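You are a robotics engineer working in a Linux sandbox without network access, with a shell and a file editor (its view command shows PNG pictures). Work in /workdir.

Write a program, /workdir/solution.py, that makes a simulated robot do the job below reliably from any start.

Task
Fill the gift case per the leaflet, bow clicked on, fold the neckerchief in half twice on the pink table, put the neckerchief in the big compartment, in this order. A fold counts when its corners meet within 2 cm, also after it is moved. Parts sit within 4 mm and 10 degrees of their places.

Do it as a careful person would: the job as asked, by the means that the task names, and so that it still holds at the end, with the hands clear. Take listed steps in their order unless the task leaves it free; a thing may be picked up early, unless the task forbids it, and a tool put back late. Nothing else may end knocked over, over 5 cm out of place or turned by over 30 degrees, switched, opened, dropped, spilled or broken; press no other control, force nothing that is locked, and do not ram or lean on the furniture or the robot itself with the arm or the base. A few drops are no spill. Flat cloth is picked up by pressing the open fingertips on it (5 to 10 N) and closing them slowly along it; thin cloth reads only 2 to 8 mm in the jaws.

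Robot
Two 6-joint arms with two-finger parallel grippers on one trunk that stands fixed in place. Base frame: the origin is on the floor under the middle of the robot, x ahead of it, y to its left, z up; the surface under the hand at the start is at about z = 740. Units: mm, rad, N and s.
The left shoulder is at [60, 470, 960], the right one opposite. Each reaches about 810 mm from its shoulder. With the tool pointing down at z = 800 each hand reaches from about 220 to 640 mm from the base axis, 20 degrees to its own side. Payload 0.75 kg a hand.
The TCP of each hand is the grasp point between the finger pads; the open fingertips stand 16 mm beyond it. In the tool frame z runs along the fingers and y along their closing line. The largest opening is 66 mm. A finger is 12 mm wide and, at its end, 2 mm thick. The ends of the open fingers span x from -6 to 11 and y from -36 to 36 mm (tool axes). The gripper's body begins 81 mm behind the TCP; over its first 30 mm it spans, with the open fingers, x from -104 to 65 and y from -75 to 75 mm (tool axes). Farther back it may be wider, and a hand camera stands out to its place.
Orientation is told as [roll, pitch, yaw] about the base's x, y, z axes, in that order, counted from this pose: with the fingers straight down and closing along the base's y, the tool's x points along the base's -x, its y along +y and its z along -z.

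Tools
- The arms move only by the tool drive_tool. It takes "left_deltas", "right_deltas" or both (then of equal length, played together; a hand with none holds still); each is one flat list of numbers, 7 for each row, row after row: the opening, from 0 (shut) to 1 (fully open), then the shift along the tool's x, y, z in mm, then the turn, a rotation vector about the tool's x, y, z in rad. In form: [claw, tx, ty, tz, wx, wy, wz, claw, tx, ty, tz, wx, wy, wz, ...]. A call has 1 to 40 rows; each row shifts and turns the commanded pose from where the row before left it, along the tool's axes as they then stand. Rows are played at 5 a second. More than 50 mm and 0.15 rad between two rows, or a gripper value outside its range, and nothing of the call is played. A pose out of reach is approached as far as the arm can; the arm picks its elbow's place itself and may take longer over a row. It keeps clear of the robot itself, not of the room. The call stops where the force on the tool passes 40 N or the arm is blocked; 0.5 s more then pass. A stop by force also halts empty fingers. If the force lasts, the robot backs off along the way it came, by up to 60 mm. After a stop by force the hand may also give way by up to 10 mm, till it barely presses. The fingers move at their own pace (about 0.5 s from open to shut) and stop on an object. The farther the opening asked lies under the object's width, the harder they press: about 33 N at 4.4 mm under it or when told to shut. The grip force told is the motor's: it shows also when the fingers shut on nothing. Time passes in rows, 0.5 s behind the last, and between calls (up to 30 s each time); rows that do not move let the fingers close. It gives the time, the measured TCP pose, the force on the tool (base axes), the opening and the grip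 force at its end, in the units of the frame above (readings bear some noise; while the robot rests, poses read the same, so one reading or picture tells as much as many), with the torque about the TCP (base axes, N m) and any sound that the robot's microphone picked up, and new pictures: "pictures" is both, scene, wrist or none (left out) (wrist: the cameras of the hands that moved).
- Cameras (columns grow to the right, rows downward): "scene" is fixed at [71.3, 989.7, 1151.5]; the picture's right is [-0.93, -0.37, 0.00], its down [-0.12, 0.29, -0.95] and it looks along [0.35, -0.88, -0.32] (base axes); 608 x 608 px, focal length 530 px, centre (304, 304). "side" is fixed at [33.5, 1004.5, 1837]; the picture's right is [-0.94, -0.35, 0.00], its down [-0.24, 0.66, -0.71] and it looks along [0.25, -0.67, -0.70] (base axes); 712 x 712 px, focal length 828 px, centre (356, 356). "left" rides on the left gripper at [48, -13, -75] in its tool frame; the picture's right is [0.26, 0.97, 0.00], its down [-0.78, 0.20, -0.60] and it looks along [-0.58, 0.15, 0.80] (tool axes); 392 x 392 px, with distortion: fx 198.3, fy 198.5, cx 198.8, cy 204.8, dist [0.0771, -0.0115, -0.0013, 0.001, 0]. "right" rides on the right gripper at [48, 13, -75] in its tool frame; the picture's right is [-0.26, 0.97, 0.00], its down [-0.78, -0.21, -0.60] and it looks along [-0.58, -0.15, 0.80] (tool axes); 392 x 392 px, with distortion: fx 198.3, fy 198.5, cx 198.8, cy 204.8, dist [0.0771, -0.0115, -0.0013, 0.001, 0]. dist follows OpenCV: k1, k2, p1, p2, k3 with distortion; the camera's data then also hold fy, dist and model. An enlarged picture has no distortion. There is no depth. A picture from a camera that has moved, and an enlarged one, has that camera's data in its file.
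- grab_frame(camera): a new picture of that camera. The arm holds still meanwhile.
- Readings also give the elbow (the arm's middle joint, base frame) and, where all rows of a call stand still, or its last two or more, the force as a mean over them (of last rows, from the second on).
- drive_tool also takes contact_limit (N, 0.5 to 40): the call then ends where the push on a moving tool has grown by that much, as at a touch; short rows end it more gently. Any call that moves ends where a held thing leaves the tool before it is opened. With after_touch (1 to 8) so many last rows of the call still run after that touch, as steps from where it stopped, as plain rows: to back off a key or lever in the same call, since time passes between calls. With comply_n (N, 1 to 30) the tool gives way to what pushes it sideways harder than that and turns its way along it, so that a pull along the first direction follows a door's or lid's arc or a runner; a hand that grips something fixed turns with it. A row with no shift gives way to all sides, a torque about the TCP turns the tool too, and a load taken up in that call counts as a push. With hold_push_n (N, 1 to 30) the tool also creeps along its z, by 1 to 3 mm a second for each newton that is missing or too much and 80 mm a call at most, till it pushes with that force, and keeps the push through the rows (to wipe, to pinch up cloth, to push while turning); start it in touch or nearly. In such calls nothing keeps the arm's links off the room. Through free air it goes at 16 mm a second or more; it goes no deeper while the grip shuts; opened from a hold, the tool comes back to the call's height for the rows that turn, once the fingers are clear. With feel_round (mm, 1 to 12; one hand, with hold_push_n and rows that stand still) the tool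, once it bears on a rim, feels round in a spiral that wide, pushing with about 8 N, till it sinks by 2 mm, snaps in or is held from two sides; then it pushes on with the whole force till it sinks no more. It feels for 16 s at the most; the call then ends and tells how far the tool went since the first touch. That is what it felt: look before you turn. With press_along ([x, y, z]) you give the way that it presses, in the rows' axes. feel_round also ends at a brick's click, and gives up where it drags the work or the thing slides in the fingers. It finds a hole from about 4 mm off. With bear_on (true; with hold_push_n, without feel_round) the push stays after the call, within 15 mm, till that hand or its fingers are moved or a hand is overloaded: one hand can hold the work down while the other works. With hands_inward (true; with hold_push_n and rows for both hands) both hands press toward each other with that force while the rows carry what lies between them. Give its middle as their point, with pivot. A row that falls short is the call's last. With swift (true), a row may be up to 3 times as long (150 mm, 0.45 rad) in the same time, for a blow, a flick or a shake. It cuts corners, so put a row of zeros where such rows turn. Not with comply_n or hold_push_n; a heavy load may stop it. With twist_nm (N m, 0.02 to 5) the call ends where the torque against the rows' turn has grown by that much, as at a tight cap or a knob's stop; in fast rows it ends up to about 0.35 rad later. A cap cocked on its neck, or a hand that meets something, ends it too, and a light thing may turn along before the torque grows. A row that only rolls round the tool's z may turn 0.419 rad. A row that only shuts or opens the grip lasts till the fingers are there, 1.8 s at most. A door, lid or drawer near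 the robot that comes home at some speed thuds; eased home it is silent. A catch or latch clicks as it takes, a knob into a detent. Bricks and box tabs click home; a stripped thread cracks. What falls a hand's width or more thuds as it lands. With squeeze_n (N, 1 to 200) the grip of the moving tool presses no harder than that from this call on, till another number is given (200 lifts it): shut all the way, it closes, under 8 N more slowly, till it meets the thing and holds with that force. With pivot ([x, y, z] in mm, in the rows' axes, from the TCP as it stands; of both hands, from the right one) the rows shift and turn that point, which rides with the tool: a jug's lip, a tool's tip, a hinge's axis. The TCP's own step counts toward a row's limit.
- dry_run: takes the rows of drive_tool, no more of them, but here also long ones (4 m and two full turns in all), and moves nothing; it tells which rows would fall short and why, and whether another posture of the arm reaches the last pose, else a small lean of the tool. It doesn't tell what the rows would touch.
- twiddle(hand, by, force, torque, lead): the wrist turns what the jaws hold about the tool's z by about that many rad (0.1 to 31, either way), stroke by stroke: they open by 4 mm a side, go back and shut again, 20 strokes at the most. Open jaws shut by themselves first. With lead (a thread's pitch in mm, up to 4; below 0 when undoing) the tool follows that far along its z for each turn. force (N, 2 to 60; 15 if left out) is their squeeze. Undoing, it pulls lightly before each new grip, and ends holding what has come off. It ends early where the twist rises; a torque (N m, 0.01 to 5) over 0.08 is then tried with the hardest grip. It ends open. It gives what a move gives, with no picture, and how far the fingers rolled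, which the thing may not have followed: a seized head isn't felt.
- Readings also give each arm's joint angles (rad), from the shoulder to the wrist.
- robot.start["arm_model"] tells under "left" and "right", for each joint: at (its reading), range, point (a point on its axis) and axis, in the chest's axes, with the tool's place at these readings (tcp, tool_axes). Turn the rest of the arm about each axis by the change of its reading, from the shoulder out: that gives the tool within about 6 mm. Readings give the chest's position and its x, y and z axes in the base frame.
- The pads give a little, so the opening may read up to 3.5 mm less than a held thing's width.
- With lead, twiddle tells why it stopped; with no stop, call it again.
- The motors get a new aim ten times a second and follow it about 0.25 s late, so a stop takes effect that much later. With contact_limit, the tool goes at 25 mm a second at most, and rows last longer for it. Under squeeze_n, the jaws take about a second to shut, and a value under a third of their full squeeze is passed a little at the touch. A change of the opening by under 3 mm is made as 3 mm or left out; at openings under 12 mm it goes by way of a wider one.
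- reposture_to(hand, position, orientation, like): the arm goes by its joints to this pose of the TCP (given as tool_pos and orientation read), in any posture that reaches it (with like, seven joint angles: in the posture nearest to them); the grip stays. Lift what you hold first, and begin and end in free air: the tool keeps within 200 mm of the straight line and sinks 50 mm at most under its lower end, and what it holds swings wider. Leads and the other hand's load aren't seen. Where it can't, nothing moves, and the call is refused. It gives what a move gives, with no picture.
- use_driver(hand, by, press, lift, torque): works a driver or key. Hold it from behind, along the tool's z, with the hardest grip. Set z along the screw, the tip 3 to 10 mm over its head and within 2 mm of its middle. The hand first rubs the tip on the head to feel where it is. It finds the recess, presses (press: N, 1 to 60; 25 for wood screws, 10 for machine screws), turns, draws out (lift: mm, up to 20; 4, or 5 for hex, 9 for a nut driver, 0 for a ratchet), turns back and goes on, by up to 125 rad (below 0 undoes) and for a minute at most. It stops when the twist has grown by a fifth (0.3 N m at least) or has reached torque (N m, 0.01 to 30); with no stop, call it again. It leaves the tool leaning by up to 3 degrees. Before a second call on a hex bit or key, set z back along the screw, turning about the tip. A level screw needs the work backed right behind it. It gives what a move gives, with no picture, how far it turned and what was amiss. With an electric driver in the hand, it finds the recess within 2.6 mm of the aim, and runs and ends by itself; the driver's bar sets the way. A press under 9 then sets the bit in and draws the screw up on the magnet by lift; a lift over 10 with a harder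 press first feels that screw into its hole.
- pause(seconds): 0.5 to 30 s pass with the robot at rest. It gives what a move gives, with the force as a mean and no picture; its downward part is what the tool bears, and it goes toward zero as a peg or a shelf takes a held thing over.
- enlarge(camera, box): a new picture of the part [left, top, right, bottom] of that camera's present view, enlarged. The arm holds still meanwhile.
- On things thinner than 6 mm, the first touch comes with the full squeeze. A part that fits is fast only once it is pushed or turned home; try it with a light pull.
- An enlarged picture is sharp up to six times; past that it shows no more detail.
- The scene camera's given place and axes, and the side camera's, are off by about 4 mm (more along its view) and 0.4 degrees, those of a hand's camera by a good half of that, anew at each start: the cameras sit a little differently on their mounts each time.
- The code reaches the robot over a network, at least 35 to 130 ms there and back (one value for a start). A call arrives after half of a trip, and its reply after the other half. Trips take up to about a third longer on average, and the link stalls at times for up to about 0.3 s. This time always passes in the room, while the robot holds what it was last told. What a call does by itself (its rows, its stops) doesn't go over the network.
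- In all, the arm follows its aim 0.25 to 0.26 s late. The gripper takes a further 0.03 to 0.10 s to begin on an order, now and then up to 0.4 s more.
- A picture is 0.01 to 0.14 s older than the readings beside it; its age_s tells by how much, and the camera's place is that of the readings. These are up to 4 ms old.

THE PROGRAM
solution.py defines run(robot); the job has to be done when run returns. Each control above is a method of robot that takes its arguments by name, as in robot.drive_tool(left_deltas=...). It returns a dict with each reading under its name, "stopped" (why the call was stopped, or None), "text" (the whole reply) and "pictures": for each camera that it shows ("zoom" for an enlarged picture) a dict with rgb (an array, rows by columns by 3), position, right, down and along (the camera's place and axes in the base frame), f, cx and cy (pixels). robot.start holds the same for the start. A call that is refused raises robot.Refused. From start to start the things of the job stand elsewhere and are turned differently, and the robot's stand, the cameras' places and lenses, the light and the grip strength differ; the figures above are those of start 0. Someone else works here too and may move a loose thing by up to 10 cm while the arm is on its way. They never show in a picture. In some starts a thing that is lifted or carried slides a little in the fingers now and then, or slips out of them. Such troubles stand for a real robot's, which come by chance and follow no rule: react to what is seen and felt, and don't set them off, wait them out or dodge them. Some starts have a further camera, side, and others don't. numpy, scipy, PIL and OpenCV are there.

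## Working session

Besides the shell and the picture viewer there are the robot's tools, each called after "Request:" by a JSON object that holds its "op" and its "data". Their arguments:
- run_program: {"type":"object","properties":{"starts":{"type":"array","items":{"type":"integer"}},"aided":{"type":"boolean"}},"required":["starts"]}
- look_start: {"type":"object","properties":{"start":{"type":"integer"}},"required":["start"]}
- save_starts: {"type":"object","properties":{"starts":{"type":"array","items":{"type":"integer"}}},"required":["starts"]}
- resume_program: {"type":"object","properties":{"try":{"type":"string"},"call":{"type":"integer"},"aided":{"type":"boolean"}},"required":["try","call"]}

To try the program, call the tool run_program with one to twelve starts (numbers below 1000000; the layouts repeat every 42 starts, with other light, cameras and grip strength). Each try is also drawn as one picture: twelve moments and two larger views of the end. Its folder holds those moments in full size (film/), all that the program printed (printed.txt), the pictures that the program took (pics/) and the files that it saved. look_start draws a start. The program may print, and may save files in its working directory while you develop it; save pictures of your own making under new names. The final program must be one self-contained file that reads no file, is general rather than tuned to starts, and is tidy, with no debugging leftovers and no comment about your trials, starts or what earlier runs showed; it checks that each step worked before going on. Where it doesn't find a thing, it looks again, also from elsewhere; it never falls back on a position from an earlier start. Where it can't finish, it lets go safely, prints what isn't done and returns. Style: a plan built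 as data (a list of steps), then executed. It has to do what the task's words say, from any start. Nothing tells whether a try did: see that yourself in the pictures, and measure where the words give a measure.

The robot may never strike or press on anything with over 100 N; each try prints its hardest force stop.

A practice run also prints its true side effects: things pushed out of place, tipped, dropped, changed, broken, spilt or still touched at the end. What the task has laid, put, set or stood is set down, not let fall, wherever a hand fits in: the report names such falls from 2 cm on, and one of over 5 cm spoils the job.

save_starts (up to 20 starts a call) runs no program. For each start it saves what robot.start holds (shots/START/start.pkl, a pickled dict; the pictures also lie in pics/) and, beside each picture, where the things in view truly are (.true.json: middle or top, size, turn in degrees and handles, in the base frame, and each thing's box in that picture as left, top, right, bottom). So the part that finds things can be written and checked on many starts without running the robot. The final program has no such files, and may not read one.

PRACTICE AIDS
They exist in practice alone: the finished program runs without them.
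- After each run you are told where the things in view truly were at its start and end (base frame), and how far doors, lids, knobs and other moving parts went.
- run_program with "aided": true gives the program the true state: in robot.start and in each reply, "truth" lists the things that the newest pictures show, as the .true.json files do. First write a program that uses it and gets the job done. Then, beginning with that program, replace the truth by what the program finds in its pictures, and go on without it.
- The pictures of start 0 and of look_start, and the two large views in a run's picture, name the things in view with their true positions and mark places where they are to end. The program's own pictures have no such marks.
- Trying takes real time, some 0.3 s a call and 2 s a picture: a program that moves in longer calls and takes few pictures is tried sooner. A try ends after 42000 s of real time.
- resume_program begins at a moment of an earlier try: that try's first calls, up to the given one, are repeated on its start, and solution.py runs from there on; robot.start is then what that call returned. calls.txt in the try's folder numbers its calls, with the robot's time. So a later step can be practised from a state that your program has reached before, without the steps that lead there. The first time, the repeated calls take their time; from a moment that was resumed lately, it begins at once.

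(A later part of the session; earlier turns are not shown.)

```bash
cd /workdir; cat src/s4_vision.py src/s5_arm.py
```

```text
# ---------------------------------------------------------------------------------------------
# Pictures
# ---------------------------------------------------------------------------------------------

def sample(image, pixels):
    return cv2.remap(image, pixels.astype(np.float32), None, cv2.INTER_LINEAR, borderMode=cv2.BORDER_REPLICATE)


def tint(rgb):
    logs = np.log((rgb + 20) / np.float32(TABLE_RGB.mean() + 20))
    return np.stack([logs[..., 0] - logs[..., 1], logs[..., 2] - logs[..., 1], logs.mean(-1)], -1)


def likeness(tints, colour):
    mean, spread = np.array(COLOURS[colour], np.float32)
    misses = (tints - mean) / spread
    if colour in ("table", "cream"):  # these often lie in shadow
        misses[..., 2] = np.maximum(misses[..., 2], 0.55 * misses[..., 2])
    return (1 + np.square(misses).sum(-1) / 6) ** -4


class View:
    """A picture, balanced on the table's colour, with the camera that took it."""
    STRANGE = 0.0002  # the likeness of any pixel to colours that are not listed

    def __init__(self, picture, camera, balance=1.0, arms=()):
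        self.camera, self.pose, self.arms = camera, camera.pose(), list(arms)
        self.rgb = cv2.GaussianBlur((np.asarray(picture["rgb"]) * balance).astype(np.float32), (0, 0), 0.7)
        self.size = np.array(self.rgb.shape[1::-1])
        self.focal = np.array([picture["f"], picture.get("fy", picture["f"])])
        self.centre = np.array([picture["cx"], picture["cy"]]) - 0.5
        self.distortion = np.array(picture.get("dist", np.zeros(5)), float)
        self.tints, self.likenesses, self.masks = tint(self.rgb), {}, {}

    def keep(self):
        """Unties a hand camera's view from the arm, so that it stays of use when that moves on."""
        self.camera = copy.copy(self.camera)
        tool = self.camera.parent = copy.copy(self.camera.parent)
        tool.wobble = tool.belief.clone(tool.wobble)
        return self

    def project(self, points):
        local = apply(inv(self.pose), points)
        x, y = np.moveaxis(local[..., :2] / np.maximum(local[..., 2:], 1e-3), -1, 0)
        k1, k2, p1, p2, _ = self.distortion
        r2 = np.minimum(x * x + y * y, 3)
        gain = 1 + k1 * r2 + k2 * r2 * r2 + np.clip(2 * (p1 * y + p2 * x), -0.1, 0.1)
        return np.stack([x * gain + p2 * r2, y * gain + p1 * r2], -1) * self.focal + self.centre

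    def rays(self, pixels):
        flat = (np.asarray(pixels, float) - self.centre) / self.focal
        if self.distortion.any():
            flat = cv2.undistortPoints(flat[:, None], np.eye(3), self.distortion)[:, 0]
        return unit(np.c_[flat, np.ones(len(flat))]) @ self.pose[:3, :3].T

    def shows(self, pixels, margin=0):
        return ((pixels > margin) & (pixels < self.size - 1 - margin)).all(-1)

    def grid(self, count):
        steps = (np.arange(count) + 0.5) / count
        return np.stack(np.meshgrid(steps, steps), -1).reshape(-1, 2) * self.size

    def mask(self, colour, against=""):
        """For each pixel, the chance that it has this colour rather than the other, or any other."""
        if (colour, against) not in self.masks:
            rivals = [colour] + ([against] if against else
                                 [name for name in COLOURS if name != colour and not {name, colour} <= PALE])
            for name in set(rivals) - set(self.likenesses):
                self.likenesses[name] = likeness(self.tints, name)
            total = sum(self.likenesses[name] for name in rivals) + self.STRANGE
            self.masks[colour, against] = self.likenesses[colour] / total
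        return self.masks[colour, against]


def cast(view, scene, pixels):
    """For each pixel: distance, index in the scene, solid and colour of what should be seen there."""
    rays, eye = view.rays(pixels), view.pose[:3, 3]
    depth, colour = np.full(len(rays), np.inf), np.full(len(rays), "", "U8")
    index, solid = np.full((2, len(rays)), -1)
    for k, (shape, pose) in enumerate(scene):
        near = np.flatnonzero(norm(np.cross(rays, apply(pose, shape.middle) - eye), axis=1) < shape.radius)
        if len(near):
            reach, hit = shape.cast(apply(inv(pose), eye), rays[near] @ pose[:3, :3])
            closer = reach < depth[near]
            near, hit = near[closer], hit[closer]
            depth[near], index[near], solid[near], colour[near] = reach[closer], k, hit, shape.colours[hit]
    return depth, index, solid, colour


class Outline:
    """Points on the visible outline of a shape, with the colours expected on both sides."""

    def __init__(self, view, shape, pose, others, count=300):
        self.view = view
        eye = view.pose[:3, 3]
        facing = shape.planes[:, :3] @ apply(inv(pose), eye) + shape.planes[:, 3] > 0
        edges = shape.edges[facing[shape.edges[:, 2]] != facing[shape.edges[:, 3]]]
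        starts, ends = apply(pose, shape.points[edges[:, 0]]), apply(pose, shape.points[edges[:, 1]])
        lengths = np.r_[0, np.cumsum(norm(ends - starts, axis=1))]
        along = np.interp((np.arange(4000) + 0.5) / 4000 * lengths[-1], lengths, np.arange(len(lengths)))
        edge = along.astype(int)
        points = starts[edge] + (ends - starts)[edge] * (along - edge)[:, None]
        pixels = view.project(points)
        tangents = view.project(points + unit(ends - starts)[edge] * lengths[-1] / 4000) - pixels
        run = np.cumsum(norm(tangents, axis=1) * view.shows(pixels, 5))
        keep = np.flatnonzero(np.diff(run // max(2.5, run[-1] / count), prepend=0))
        self.points, self.pixels, self.normals = points[keep], pixels[keep], unit(tangents[keep] @ [[0, 1], [-1, 0]])
        self.pairs, self.trust = [], np.zeros(0)
        if len(keep):
            self.keep_visible(edges[edge[keep], 4], [(shape, pose)] + others)

    def keep_visible(self, solids, scene):
        view = self.view
        sides = np.r_[self.pixels - 1.2 * self.normals, self.pixels + 1.2 * self.normals]
        depth, index, solid, colour = (a.reshape(2, -1) for a in cast(view, scene, sides))
        own = (index == 0) & (solid == solids)
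        flip = own[1]
        self.normals[flip] *= -1
        depth[:, flip], colour[:, flip] = depth[::-1, flip], colour[::-1, flip]
        distance = norm(self.points - view.pose[:3, 3], axis=1)
        keep = ((own[0] != own[1]) & (colour[0] != colour[1]) & (colour[0] != "")
                & (depth[1] > distance * (1 - 8 / view.focal[0]) - 3))
        self.points, self.pixels, self.normals = self.points[keep], self.pixels[keep], self.normals[keep]
        inner, outer = colour[:, keep]
        self.pairs = [(pair, (inner == pair[0]) & (outer == pair[1])) for pair in sorted(set(zip(inner, outer)))]
        self.trust = np.where(outer == "", 0.3, 1.0)
        self.scale = view.focal[0] / distance[keep]
        self.beyond = 3.0 * self.scale[:, None] * self.normals
        if len(self):
            self.beyond[cast(view, scene, self.pixels + 1.4 * self.beyond)[3] != outer] = 0

    def __len__(self):
        return len(self.points)

    def telling(self):
        """How much this view can tell about the shape, from 0 to 1."""
        return min(1.0, self.trust.sum() / 50)

    def contrast(self, pixels, gap):
        """How well the colours on both sides of trial places (point, trial, 2) fit, from 0 to 1."""
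        fit = np.zeros(pixels.shape[:2])
        for pair, chosen in self.pairs:
            mask, step = self.view.mask(*pair), gap * self.normals[chosen, None]
            outside = sample(mask, pixels[chosen] + step)
            if pair == ("wood", "table"):  # a glint on the rim looks like a strip of the table
                outside = np.maximum(outside, sample(mask, pixels[chosen] + step + self.beyond[chosen, None]))
            fit[chosen] = sample(mask, pixels[chosen] - step) * (1 - outside)
        return fit

    def match(self, reach):
        """For each point, the offset of the best edge along its normal, and how good that is."""
        steps = np.arange(-reach - 2, reach + 3)
        pixels = self.pixels[:, None] + steps[:, None] * self.normals[:, None]
        across = (self.normals @ [[0, 1], [-1, 0]])[:, None]
        profile = sum(sample(self.view.rgb, pixels + k * across) for k in (-1, 0, 1)) / 3
        slope = norm(profile[:, 2:] - profile[:, :-2], axis=2) / 2
        before, here, after = slope[:, :-2], slope[:, 1:-1], slope[:, 2:]
        quality = ((here >= before) & (here > after)) * np.clip(here / 6, 0, 1) * self.contrast(pixels[:, 2:-2], 2.2)
        offsets = steps[2:-2] + np.clip((before - after) / np.minimum(before - 2 * here + after, -1e-6) / 2, -1, 1)
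        best = (quality * here ** 0.3 * np.exp(-0.5 * (offsets / reach) ** 2)).argmax(1)
        rows = np.arange(len(self))
        return offsets[rows, best], quality[rows, best]

    def flows(self):
        """How each point moves in the picture for a motion of the shape: (point, 2, 6)."""
        slopes = np.stack([self.view.project(self.points + 0.01 * axis) - self.pixels for axis in np.eye(3)], -1) * 100
        return np.concatenate([slopes, np.cross(self.points[:, None], slopes)], -1)


def search(outlines, flows, dice):
    """The mix of the flows (for each outline: point, 2, mode), each of unit spread, that fits best."""
    slopes = [np.einsum("pi,pim->pm", outline.normals, flow) for outline, flow in zip(outlines, flows)]
    weights = unit(np.array([outline.telling() + 1e-6 for outline in outlines])) ** 2
    squares, modes = np.linalg.eigh(sum(slope.T @ slope / len(slope) for slope in slopes))
    modes = modes[:, squares > 1.5][:, -8:]
    count = modes.shape[1]
    mean, root, best = np.zeros(count), np.eye(count) * 1.2, np.zeros((1, count))
    for _ in range(7 if squares[-1] > 4 else 0):
        trials = np.r_[best[:1], mean + dice.standard_normal((300, count)) @ root.T]
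        blurs = [norm(slope @ modes @ root) / np.sqrt(len(slope)) for slope in slopes]
        scores = -0.006 * np.square(trials).sum(1)
        for outline, flow, blur, weight in zip(outlines, flows, blurs, weights):
            pixels = outline.pixels[:, None] + (flow @ modes @ trials.T).transpose(0, 2, 1)
            contrast = outline.contrast(pixels, 2.2) + outline.contrast(pixels, max(2.2, 0.5 * blur))
            scores += weight * outline.trust @ contrast / outline.trust.sum()
        best = trials[np.argsort(-scores)[:25]]
        mean, root = best[:8].mean(0), np.linalg.cholesky(np.cov(best.T) * 1.2 + 1e-6 * np.eye(count))
        if max(blurs) < 1.5:
            break
    return modes @ best[0]


def refine(outlines, flows, now, reach):
    """Moves the outlines onto edges within reach: (mix of the flows, information, share of each that fits)."""
    matches, change = [outline.match(reach) for outline in outlines], now
    for scale in (reach, reach / 2, reach / 3, reach / 3):
        information, pull, shares = np.eye(len(now)), 0.0, []
        for outline, flow, (offsets, quality) in zip(outlines, flows, matches):
            slopes, noise = np.einsum("pi,pim->pm", outline.normals, flow), np.hypot(0.55, 0.25 * outline.scale)
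            misses = offsets - slopes @ (change - now)
            shares.append(outline.trust @ ((quality > 0.25) & (abs(misses) < 2.5 * noise)) / outline.trust.sum())
            weights = quality * outline.trust / (1 + (misses / np.maximum(scale, noise)) ** 2) ** 2
            weights /= noise ** 2 * max(1.0, outline.trust.sum() / 40)
            information = information + slopes.T @ (weights[:, None] * slopes)
            pull = pull + slopes.T @ (weights * (offsets + slopes @ now))
        change = np.linalg.solve(information, pull)
    return change, information, np.array(shares)


UNSEEN = 0.36  # the share that is credited to an outline which no view shows


def fit(views, node, scene, dice, need):
    """Fits the node's outline to all views at once; gives the share of it that they confirm.

    The belief takes the result over if that is as much as needed.
    """
    belief, share = node.belief, UNSEEN
    prior, certainty = belief.mean, 0.0
    for reach in (0, 6, 3, 2):
        outlines = []
        for view in views:
            view.pose = view.camera.pose()
            others = scene + [entry for entry in view.arms if entry[0] is not node.shape]
            outlines.append(Outline(view, node.shape, node.pose(), others, 400 if reach else 130))
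        outlines = [outline for outline in outlines if len(outline) >= 8]
        if not outlines:
            share = 0.0 if reach else UNSEEN
            break
        views = [outline.view for outline in outlines]
        effect = np.vstack([node.motions() - view.camera.motions() for view in views])
        values, vectors = np.linalg.eigh(effect @ belief.cov @ effect.T)
        spreads = np.sqrt(np.maximum(values, 0) + 1e-10)
        effect = vectors.T @ effect / spreads[:, None]
        gain = belief.cov @ effect.T
        flows = [outline.flows() @ root for outline, root in zip(outlines, np.split(vectors * spreads, len(views)))]
        if reach:
            change, information, shares = refine(outlines, flows, effect @ (belief.mean - prior), reach)
            certainty = gain @ (np.eye(len(change)) - inv(information)) @ gain.T
            weights = [outline.telling() for outline in outlines] * (0.4 + shares)
            share = (weights @ shares + 0.25 * UNSEEN) / (weights.sum() + 0.25)
        else:
            change = search(outlines, flows, dice)
        belief.mean = prior + gain @ change
    else:  # DEV
        [trace(o.view, node, o, s) for o, s in zip(outlines, shares)]  # DEV
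    belief.mean, belief.cov = (belief.mean, belief.cov - certainty) if share >= need else (prior, belief.cov)
    for view in views:
        view.pose = view.camera.pose()
    return share


class TableMap:
    """Colours seen over the table, layer by layer, as several views agree on them."""
    CELL = 4.0
    XS, YS = np.arange(150, 950, CELL), np.arange(-850, 850, CELL)

    def __init__(self, views, known=()):
        self.views, self.layers, self.sights = views, {}, {}
        self.depths = [np.minimum(cast(view, view.arms + [(STAND, np.eye(4)), *known], view.grid(100))[0], 1e4)
                       for view in views]
        patches = cv2.findContours(cv2.erode(np.uint8(self.layer("table", 1) > 0.3), np.ones((7, 7))),
                                   cv2.RETR_EXTERNAL, cv2.CHAIN_APPROX_SIMPLE)[0]
        patches = [patch for patch in patches if cv2.contourArea(patch) > 300]
        self.top = np.full((len(self.XS), len(self.YS)), not patches, np.uint8)
        if patches:
            cv2.fillConvexPoly(self.top, cv2.convexHull(np.vstack(patches)), 1)
        self.top &= np.any([norm(self.grid(0) - shoulder, axis=2) < 850 for shoulder in SHOULDERS.values()], 0)

    def grid(self, height):
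        return np.stack(np.meshgrid(self.XS, self.YS, [TABLE_Z + height], indexing="ij"), -1)[:, :, 0]

    def layer(self, colour, height, bare=False):
        if height not in self.sights:
            self.sights[height] = []
            for view, depth in zip(self.views, self.depths):
                at, distance = view.project(self.grid(height)), norm(self.grid(height) - view.pose[:3, 3], axis=2)
                free = cv2.erode(depth.reshape(100, 100).astype(np.float32), np.ones((3, 3)))
                sharpness = np.minimum(1, 2.5 * view.focal[0] / distance) ** 2
                weight = view.shows(at) * (sample(free, at / view.size * 100 - 0.5) > distance) * sharpness
                self.sights[height].append((view, at.astype(np.float32), weight.astype(np.float32)))
        if colour == "rack" and not bare:  # it is partly hidden by the dividers that stand in it
            return self.layer("rack", height, True) + self.layer("ply", height)
        if (colour, height) not in self.layers:
            seen = sum(sample(view.mask(colour), at) * weight for view, at, weight in self.sights[height])
            self.layers[colour, height] = seen / (sum(weight for _, _, weight in self.sights[height]) + 0.6)
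        return self.layers[colour, height]

    def find(self, shape, colours, stances, count=4):
        """The likeliest poses of a shape as (score, pose); stances are its poses over the origin."""
        found = []
        half = int(shape.radius / self.CELL) + 5
        steps = np.arange(-half, half + 1) * self.CELL
        for stance, yaws in stances:
            top = apply(stance, shape.points)[:, 2].max()
            slices = []
            for height in [h for h in (1, 14, 30, 54, 120, 200) if h < top]:
                grid = np.stack(np.meshgrid(steps, steps, [height], indexing="ij"), -1).reshape(-1, 3)
                distances = shape.distances(apply(inv(stance), grid))
                for colour in colours:
                    distance = distances[:, shape.colours == colour].min(1).reshape(len(steps), -1)
                    inside, around = distance < 1, (distance > 6) & (distance < 20)
                    if inside.any():
                        kernel = inside / inside.sum() - 0.7 * around / around.sum()
                        slices.append((self.layer(colour, height), kernel.astype(np.float32)))
            for yaw in yaws:
                spin = cv2.getRotationMatrix2D((half, half), np.degrees(yaw), 1)
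                scores = sum(cv2.filter2D(layer, -1, cv2.warpAffine(kernel, spin, kernel.shape),
                                          borderType=cv2.BORDER_CONSTANT) for layer, kernel in slices)
                scores *= self.top / len(slices)
                for _ in range(count):
                    i, j = np.unravel_index(scores.argmax(), scores.shape)
                    found.append((scores[i, j], frame((self.XS[i], self.YS[j], TABLE_Z), (0, 0, yaw)) @ stance))
                    scores[max(i - 6, 0):i + 7, max(j - 6, 0):j + 7] = -1
        best = []
        for score, pose in sorted(found, key=lambda entry: -entry[0]):
            if all(norm(pose[:3, 3] - other[:3, 3]) > 25 or pose[2, :3] @ other[2, :3] < 0.9 for _, other in best):
                best.append((score, pose))
        return best[:count]


# ---------------------------------------------------------------------------------------------
# Moving an arm
# ---------------------------------------------------------------------------------------------

class Arm:
    """Drives one soft arm: each joint is aimed past its goal by its sag and its friction."""
    SAG = np.array([0, -0.0025, -0.0015, -0.024, -0.005, 0])
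    PLAY = np.array([0.0018, 0.0023, 0.001, 0.0024, 0.003, 0.0025])
    PLAY_PER_LOAD = np.array([0, 0.0015, 0.0013, 0, 0.004, 0])

    def __init__(self, robot, belief, side):
        self.robot, self.side, self.tool = robot, side, Tool(belief, side)
        self.hand = Node(belief, self.tool, np.eye(4), np.zeros(6), name=side + " hand")
        self.grip, self.bias, self.held = FULL_OPENING, np.zeros(6), None
        self.read(robot.start)
        self.command = self.tool.joints

    def read(self, reply):
        if self.hand.shape is None or abs(reply[self.side + "_opening"] - self.tool.opening) > 0.05:
            self.hand.shape = fingers(reply[self.side + "_opening"])
        self.tool.read(reply)
        self.force = np.array(reply[self.side + "_ft_force"])
        self.heard = [l for l in reply.get("text", "").split("\n") if not l.startswith(("left", "right", "chest", "time"))]

    def pose(self):
        return self.tool.pose()

    def shapes(self):
        frames = self.tool.frames()
        return [(shape, frames[link]) for link, shape in [*ARM_SHAPES.items(), (5, self.hand.shape)]]

    def tip(self):
        return apply(self.pose(), FINGERTIP)

    def reaches(self, pose, margin=0.03):
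        joints = self.tool.readings_at(pose)
        return bool((joints > JOINT_MIN + margin).all() and (joints < JOINT_MAX - margin).all())

    def friction(self, joints):
        """The middle and half the width of the band of commands in which the joints stay there."""
        load = gravity_torques(link_frames(self.side, joints))
        return joints + self.bias + self.SAG * load, self.PLAY + self.PLAY_PER_LOAD * abs(load)

    def aims(self, path):
        """Commands that first take up the play and then lead the joints along the path."""
        middle, play = self.friction(self.tool.joints)
        lead, last, aims = np.clip((self.command - middle) / play, -1, 1), self.tool.joints, []
        for joints in path:
            lead = np.clip(lead + (joints - last) / 0.001, -1, 1)
            if not aims:
                aims.append(middle + 0.8 * lead * play)
            middle, play = self.friction(joints)
            aims.append(middle + lead * play)
            last = joints
        return np.clip(aims, JOINT_MIN - 0.1 * (JOINT_MIN > 0), JOINT_MAX)

    def follow(self, path, grips=None, learn=0.0, **options):
        """Runs through joint readings; learn is how much of the final miss goes into the bias."""
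        drive({self: path}, {self: grips}, **options)
        self.bias = np.clip(self.bias + learn * (path[-1] - self.tool.joints), -0.025, 0.025)

    def move(self, pose, step=8.0, learn=0.0, **options):
        """Goes in a straight line, by step mm a row."""
        self.follow([self.tool.readings_at(p) for p in line(self.pose(), pose, step)], learn=learn, **options)

    def settle(self, pose, tolerance=1.2, point=FINGERTIP, height=4.5):
        """Lines the point of the tool up over its goal.  It sinks with each try, to keep the play on one side."""
        for attempt in range(5):
            goal = within_reach(self, raised(pose, height * (1 - attempt / 4)))
            self.move(goal, learn=0.5 if attempt else 0.75)
            miss = apply(self.pose(), point) - apply(goal, point)
            if norm(miss * (1, 1, 0.5)) < tolerance * (1 + attempt / 5):
                break
        note("settle", attempt, miss, turn_of(self.pose() @ inv(goal)) * 1e3)  # DEV

    def set_grip(self, opening, **options):
        self.grip = opening
        self.read(self.robot.drive_tool(**{self.side + "_deltas": [opening / FULL_OPENING] + [0] * 6}, **options))

    def resync(self):
        """Makes the robot's commanded pose equal to ours again; in free air only."""
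        self.command = np.clip(self.friction(self.tool.joints)[0], JOINT_MIN, JOINT_MAX)
        pose = link_frames(self.side, self.command)[-1]
        angles = Rotation.from_matrix((pose @ TOOL_DOWN)[:3, :3]).as_euler("xyz")
        self.read(self.robot.reposture_to(hand=self.side, position=pose[:3, 3].tolist(), orientation=angles.tolist()))


def drive(paths, grips, **options):
    """Plays equally long joint paths on one or both arms, with an opening for each step if given."""
    rows = {arm: [] for arm in paths}
    for k, aims in enumerate(zip(*[arm.aims(path) for arm, path in paths.items()])):
        legs = [[link_frames(arm.side, joints)[-1] for joints in (arm.command, aim)] for arm, aim in zip(paths, aims)]
        count = max(len(line(*leg, 48, 0.145)) for leg in legs)
        for arm, aim, (start, end) in zip(paths, aims, legs):
            arm.command = aim
            if k and grips.get(arm) is not None:
                arm.grip = grips[arm][k - 1]
            shift, turn = (inv(start) @ end)[:3, 3] / count, turn_of(inv(start) @ end) / count
            rows[arm] += [[arm.grip / FULL_OPENING, *apply(frame(turn=-turn * i), shift), *turn] for i in range(count)]
    for first in range(0, len(rows[arm]), 40):
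        reply = arm.robot.drive_tool(**{a.side + "_deltas": np.ravel(rows[a][first:first + 40]).tolist() for a in rows},
                                     **options)
        for moved in rows:
            moved.read(reply)
            record(moved, paths[moved], reply)  # DEV
        if reply["stopped"] or "now the measured one" in reply["text"]:
            for moved in rows:
                moved.command = moved.tool.joints
            raise Trouble("the arm was stopped")
```

```bash
cd /workdir; cat src/s6_world.py src/s7_routes.py src/s8_parts.py
```

```text
# ---------------------------------------------------------------------------------------------
# The workplace as the robot knows it
# ---------------------------------------------------------------------------------------------

def surface_points(shape, spacing):
    """Points along all edges of a shape."""
    starts, ends = shape.points[shape.edges[:, 0]], shape.points[shape.edges[:, 1]]
    points = np.vstack([np.linspace(a, b, int(norm(b - a) / spacing) + 2) for a, b in zip(starts, ends)])
    return points[np.unique((points / (spacing / 2)).round(), axis=0, return_index=True)[1]]


ARM_POINTS = {link: surface_points(ARM_SHAPES[link], 18) for link in (3, 5)}
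FINGER_POINTS = surface_points(fingers(20), 9)


def hand_at(tip, yaw, lean=0.0, towards=None):
    """A tool pose by its fingertips' place; with lean they point out along the heading towards."""
    towards = yaw if towards is None else towards
    return frame(tip, (0, 0, towards)) @ frame(turn=(0, -lean, 0)) @ yawed(yaw - towards) @ TOOL_DOWN @ frame(-FINGERTIP)


class World:
    def __init__(self, robot):
        self.robot, self.belief, self.dice = robot, Belief(), np.random.default_rng(0)
        self.arms = {side: Arm(robot, self.belief, side) for side in SHOULDERS}
        self.cameras, self.balances, self.first_views = {}, {}, {}
        self.case, self.racks, self.parts, self.things = None, [], [], []
        for name, picture in robot.start["pictures"].items():
            self.add_camera(name, picture)
        self.fixed_cameras = [name for name in self.cameras if name not in self.arms]

    def add_camera(self, name, picture):
        axes = Rotation.from_matrix(np.array([picture[key] for key in ("right", "down", "along")]).T)
        pose = frame(picture["position"], axes.as_rotvec())
        if name in self.arms:
            tool = self.arms[name].tool
            camera = Node(self.belief, tool, inv(tool.pose()) @ pose, (2.5, 2, 3.5, 0.004, 0.004, 0.004), name=name)
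        else:
            camera = Node(self.belief, None, pose, (6, 6, 6, 0.006, 0.006, 0.006), name=name)
        view = View(picture, camera)
        pixels = view.project(block(np.arange(230, 700, 10), np.arange(-450, 450, 10), [TABLE_Z]))
        colours = sample(view.rgb, pixels[view.shows(pixels)][None])[0]
        pink = (abs(tint(colours) - COLOURS["table"][0]) < (0.13, 0.18, 0.6)).all(1)
        self.cameras[name] = camera
        self.balances[name] = TABLE_RGB / np.median(colours[pink], 0) if pink.sum() > 50 else np.ones(3)
        self.first_views[name] = View(picture, camera, self.balances[name], self.arm_shapes())

    def add(self, name, shape):
        return Node(self.belief, None, np.eye(4), np.zeros(6), shape, name)

    def scene(self, without=None):
        """The things on the table and the furniture, as (shape, pose)."""
        return [(TABLE, np.eye(4)), (STAND, np.eye(4))] + [(node.shape, node.pose()) for node in self.things
                                                           if node is not without]

    def arm_shapes(self):
        return [entry for arm in self.arms.values() for entry in arm.shapes()]

    def develop(self, name, picture):
        """A view in which the known things have their usual brightness."""
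        view = View(picture, self.cameras[name], self.balances[name], self.arm_shapes())
        pixels = view.grid(24)
        colours, tints = cast(view, self.scene() + view.arms, pixels)[3], sample(view.tints, pixels[None])[0]
        excess = [0.0] * 10
        for colour, weight in (("table", 4), ("cream", 2), ("rack", 1), ("wood", 1), ("purple", 1)):
            misses = tints[colours == colour] - COLOURS[colour][0]
            excess += list(misses[norm(misses[:, :2], axis=1) < 0.12, 2]) * weight
        return View(picture, view.camera, self.balances[name] * np.exp(-1.1 * np.median(excess)), view.arms)

    def picture(self, name, points=None):
        """A new view from a camera, enlarged round the given points; None if it can't show them."""
        camera, whole = self.cameras[name], self.first_views[name]
        if points is None:
            return self.develop(name, self.robot.grab_frame(camera=name)["pictures"][name])
        pixels = whole.project(apply(whole.pose @ inv(camera.pose()), points))
        if not whole.shows(pixels).any():
            return None
        pixels = np.clip(pixels, 0, whole.size)
        width = int(np.clip(np.ptp(pixels, axis=0).max() * 1.1 + 16, whole.size[0] / 6, whole.size.min()))
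        corner = np.clip((pixels.min(0) + pixels.max(0) - width) / 2, 0, whole.size - width).astype(int)
        reply = self.robot.enlarge(camera=name, box=[*corner.tolist(), *(corner + width).tolist()])
        return self.develop(name, reply["pictures"]["zoom"])

    def pictures(self, arm, points=None):
        views = [self.picture(name, points) for name in self.fixed_cameras + [arm.side]]
        return [view for view in views if view]

    def fit(self, views, node, need=0.5):
        return fit(views, node, self.scene(node), self.dice, need)

    def choose(self, node, views, guesses, enough=np.inf):
        """Keeps the best confirmed of the guesses (bonus, pose or None for the present one, spread)."""
        before = best = (UNSEEN + 0.08, self.belief.mean, self.belief.cov, node.parent, node.anchor)
        for bonus, pose, spread in guesses:
            self.belief.mean, self.belief.cov = before[1].copy(), before[2].copy()
            node.parent, node.anchor = before[3:]
            if pose is None:
                node.loosen(spread)
            else:
                node.put(None, pose, spread)
            merit = bonus + self.fit(views, node, 0)
            note("candidate", node.name, node.pose()[:3, 3], bonus, merit - bonus)  # DEV
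            if merit > best[0]:
                best = (merit, self.belief.mean, self.belief.cov, node.parent, node.anchor)
            if best[0] > enough:
                break
        _, self.belief.mean, self.belief.cov, node.parent, node.anchor = best
        return best is not before

    def identify(self, node, views, candidates, spread):
        """Puts the node at one of the candidates (score, pose), if the views confirm it."""
        guesses = [(0.5 * score - 0.05, pose, spread) for score, pose in candidates
                   if score > max(0.04, 0.5 * candidates[0][0])]
        found = self.choose(node, views, guesses)
        if found and node not in self.things:
            self.things.append(node)
        return found

    def track(self, node, views, spread, scales=(1, 4, 4, 12)):
        """Measures a node again that has likely moved by the spread, but maybe by much more."""
        return self.choose(node, views, [(-0.03 * np.log(scale), None, np.multiply(spread, scale))
                                         for scale in scales], 0.7)


# ---------------------------------------------------------------------------------------------
# Finding a way
# ---------------------------------------------------------------------------------------------

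class Room:
    """What one arm has to keep clear of."""

    def __init__(self, world, arm, ignore=(), parked=False):
        self.arm = arm
        solids = [(TABLE, np.eye(4)), (STAND, np.eye(4))]
        solids += [(node.shape, node.pose()) for node in world.things if node not in ignore and node is not arm.held]
        solids += [entry for other in world.arms.values() if other is not arm and not parked for entry in other.shapes()]
        self.solids = [(shape, inv(pose)) for shape, pose in solids]

    def gap(self, points, enough=30.0):
        gap = enough
        for shape, inverse in self.solids:
            local = apply(inverse, points)
            local = local[((local > shape.low - gap) & (local < shape.high + gap)).all(1)]
            if len(local):
                gap = min(gap, shape.distances(local).min())
        return gap

    def arm_gap(self, pose):
        frames = link_frames(self.arm.side, joints_for(self.arm.side, pose))
        return self.gap(np.vstack([apply(frames[link], points) for link, points in ARM_POINTS.items()]))


def finger_points(opening):
    return FINGER_POINTS + np.sign(FINGER_POINTS) * (0, opening / 2 - 10, 0)


def within_reach(arm, pose):
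    """The pose, shifted level towards or away from the shoulder as little as it takes."""
    outwards = unit((pose[:3, 3] - LINKS[5, 2] * pose[:3, 2] - SHOULDERS[arm.side]) * (1, 1, 0))
    for shift in sorted(range(-400, 200, 5), key=abs):
        if arm.reaches(frame(outwards * shift) @ pose):
            return frame(outwards * shift) @ pose
    raise Trouble("out of reach")


def upright_hand(arm, tip, yaw, margin=0.08):
    """The least leaning pose that brings the fingertips there."""
    for lean in np.arange(0, 1.15, 0.04):
        pose = hand_at(tip, yaw, lean, heading(tip - SHOULDERS[arm.side]))
        if arm.reaches(pose, margin):
            return pose
    return None


def route(arm, goal, load, height, tuck):
    """Poses that lift the load to the height, swing it over, tucked in by so many mm, and lower it."""
    def lifted(pose):
        return raised(pose, max(0, TABLE_Z + height - apply(pose, load)[:, 2].min()))

    start = arm.pose()
    ends = [within_reach(arm, lifted(pose)) for pose in (start, goal)]
    first, last = (joints_for(arm.side, pose) for pose in ends)
    count = int(max(norm(ends[1][:3, 3] - ends[0][:3, 3]) / 35, abs(last - first).max() / 0.13, tuck / 12)) + 1
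    swing = []
    for share in np.arange(1, count) / count:
        pose = link_frames(arm.side, first + (last - first) * share)[-1]
        inwards = unit((SHOULDERS[arm.side] - pose[:3, 3]) * (1, 1, 0))
        swing.append(within_reach(arm, lifted(frame(inwards * tuck * np.sin(np.pi * share)) @ pose)))
    return line(start, ends[0], 22) + swing + ends[1:] + line(ends[1], goal, 18)


def travel(world, arm, goal):
    """Takes the hand to the goal, over and round whatever is in the way."""
    room, load = Room(world, arm), finger_points(max(arm.grip, arm.tool.opening))
    if arm.held:
        load = np.r_[load, apply(arm.held.local(), surface_points(arm.held.shape, 12))]

    def clearance(pose):
        return min(room.gap(apply(pose, load)), room.arm_gap(pose))

    wanted, routes = min(14, clearance(arm.pose()) - 1, clearance(goal) - 1), []
    lowest = 0 if norm((goal - arm.pose())[:2, 3]) < 20 else 62
    for tuck, height in itertools.product((0, 70, 140), (lowest, 90, 118, 170)):
        poses = route(arm, goal, load, height, tuck)
        routes.append((min(map(clearance, poses)), poses))
        if routes[-1][0] >= wanted:
            break
    gap, poses = max(routes, key=lambda entry: entry[0])
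    if gap < min(wanted, 3) - 2:
        raise Trouble("no free way for the arm")
    arm.follow([arm.tool.readings_at(pose) for pose in poses])


def park(world, arm):
    rest = hand_at(SHOULDERS[arm.side] * (1, 1.25, 1) + (250, 0, 0), 0)
    if norm(arm.pose()[:3, 3] - rest[:3, 3]) > 60:
        travel(world, arm, rest)


def make_way(world, arm):
    for other in world.arms.values():
        if other is not arm:
            park(world, other)


# ---------------------------------------------------------------------------------------------
# The parts and how they are found
# ---------------------------------------------------------------------------------------------

QUARTER = np.pi / 2


def spins(count, span=2 * np.pi):
    return np.arange(count) * span / count


class Kind:
    """A sort of part.  It is held across its y axis, with the fingertips at one of the grips (x, z)."""

    def __init__(self, name, shape, colour, symmetry, width, grips, squeeze):
        self.name, self.shape, self.colour, self.symmetry = name, shape, colour, symmetry
        self.width, self.grips, self.squeeze = width, grips, squeeze
        self.standing = frame((0, 0, -shape.low[2])), spins(1 if symmetry > 4 else 36 // symmetry, 2 * np.pi / symmetry)


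LONG = Kind("long divider", LONG_DIVIDER, "ply", 2, 5, [(22, 2)], 30)
SHORT = Kind("short divider", SHORT_DIVIDER, "ply", 2, 4, [(0, 2)], 30)
GREETING = Kind("greeting card", CARD, "card", 2, 2, [(0, 3)], 30)
SOAP = Kind("soap box", Shape([(centred(38, 38, 78), "green")]), "green", 4, 38, [(0, 15)], 12)
INCENSE = Kind("incense box", Shape([(centred(38, 38, 78), "blue")]), "blue", 4, 38, [(0, 15)], 12)
ROSE = Kind("rose water bottle", bottle("rose", "gold"), "rose", 24, 24.8, [(0, 25)], 25)
AMBER = Kind("amber oil bottle", bottle("amber", "black"), "amber", 24, 24.8, [(0, 25)], 25)
RIBBON = Kind("red bow", BOW, "red", 24, 38, [(0, -5)], 25)


# Fingertip places (ahead of the case, aside from it, height) and turns of the hand.
LOOKOUTS = ((-50, 40, 930, -0.2), (-120, -10, 865, -1.5), (40, 210, 980, -1.6), (50, 420, 990, -1.5),
            (-130, 250, 920, -1.0), (-60, 260, 980, 0.4))


def look_round(world, arm):
    """Views of this arm's half of the table; the case and the fingers in them calibrate the arm."""
    sign, case, views = np.sign(SHOULDERS[arm.side][1]), world.case.pose(), []
    make_way(world, arm)
    arm.grip = FULL_OPENING
    for x, y, z, yaw in LOOKOUTS:
        travel(world, arm, within_reach(arm, hand_at((case[0, 3] + x, case[1, 3] + sign * y, z), sign * yaw)))
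        view = world.picture(arm.side)
        world.track(world.case, [view], np.zeros(6))
        world.fit([view], arm.hand)
        views.append(view.keep())
    return views


def find_case(world):
    views = [world.first_views[name] for name in world.fixed_cameras + list(world.arms)]
    world.case = world.add("gift case", CASE)
    facing_leaflet = [(np.eye(4), np.radians(np.arange(-80, 81, 10)))]
    for _ in range(2):
        candidates = TableMap(views).find(CASE, ["cream", "wood"], facing_leaflet, 2)
        if world.identify(world.case, views[:-2], candidates * 3, on_table(20, 0.12)):
            return
        for arm in world.arms.values():
            park(world, arm)
        views = [world.picture(name) for name in world.fixed_cameras + list(world.arms)]
    raise Trouble("the gift case is not to be seen")


def slots(world, kind):
    """The rack slots that a part of this kind can stand in."""
    racks = {LONG: (LONG_RACK, [0]), SHORT: (SHORT_RACK, [-54, -18, 18, 54]), GREETING: (SHORT_RACK, [-54, -18, 18, 54])}
    shape, offsets = racks.get(kind, (None, []))
    return [rack.pose() @ frame((0, y, FLOOR - kind.shape.low[2]))
            for rack in world.racks if rack.shape is shape for y in offsets]


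def colour_share(world, views, part, pose):
    """How much of the part's colour shows where it would be seen at that pose."""
    seen = []
    for view in views:
        outline = Outline(view, part.shape, pose, world.scene(part) + view.arms, 60)
        if len(outline):
            inside = outline.pixels - 1.8 * outline.normals
            seen += list(sample(view.mask(part.kind.colour, "table"), inside[None])[0])
    return np.sum(seen) / (len(seen) + 10)


def find_part(world, part, table):
    """Searches the racks and the whole table top."""
    kind = part.kind
    taken = [other.pose()[:3, 3] for other in world.parts if other is not part and other in world.things]
    racked = [(colour_share(world, table.views, part, pose) - 0.2, pose) for pose in slots(world, kind)]
    racked = [(score, pose) for score, pose in racked if all(norm(pose[:3, 3] - place) > 15 for place in taken)]
    if racked and world.identify(part, table.views, [max(racked, key=lambda entry: entry[0])], on_table(1, 0.01)):
        return True
    loose = [(score, pose) for score, pose in table.find(kind.shape, [kind.colour], [kind.standing])
             if all(norm(pose[:2, 3] - place[:2]) > 20 for place in taken)]
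    if kind.symmetry == 4:
        loose += [(score, pose @ yawed(np.pi / 4)) for score, pose in loose[:1]]
    return world.identify(part, table.views, loose, on_table(5, 0.3 if kind.symmetry == 4 else 0.08))


def survey(world):
    for arm in world.arms.values():
        arm.resync()
    find_case(world)
    views = [world.first_views[name] for name in world.fixed_cameras]
    for side in ("right", "left"):
        views += look_round(world, world.arms[side])
    views[:len(world.fixed_cameras)] = [world.picture(name) for name in world.fixed_cameras]
    take_stock(world, views)


def take_stock(world, views):
    table = TableMap(views, world.scene()[2:])
    for name, shape, colour, yaws, spread in (("leaflet", LEAFLET, "paper", np.radians(np.arange(-40, 41, 8)), 15),
                                              ("long rack", LONG_RACK, "rack", spins(18, np.pi), 6),
                                              ("short rack", SHORT_RACK, "rack", spins(18, np.pi), 6)):
        node = world.add(name, shape)
        if not world.identify(node, views, table.find(shape, [colour], [(np.eye(4), yaws)]), on_table(spread, 0.08)):
            note("MISSING", name)  # DEV
            continue
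        if colour == "rack":
            world.racks.append(node)
        table = TableMap(views, world.scene()[2:])
        node.loosen(on_table(0.5, 0.003))
    for kind in (SOAP, INCENSE, ROSE, AMBER, RIBBON, SHORT, SHORT, SHORT, GREETING, LONG):
        part = world.add(kind.name, kind.shape)
        part.kind, part.place = kind, None
        world.parts.append(part)
        find_part(world, part, table)
    compare(world)  # DEV
```

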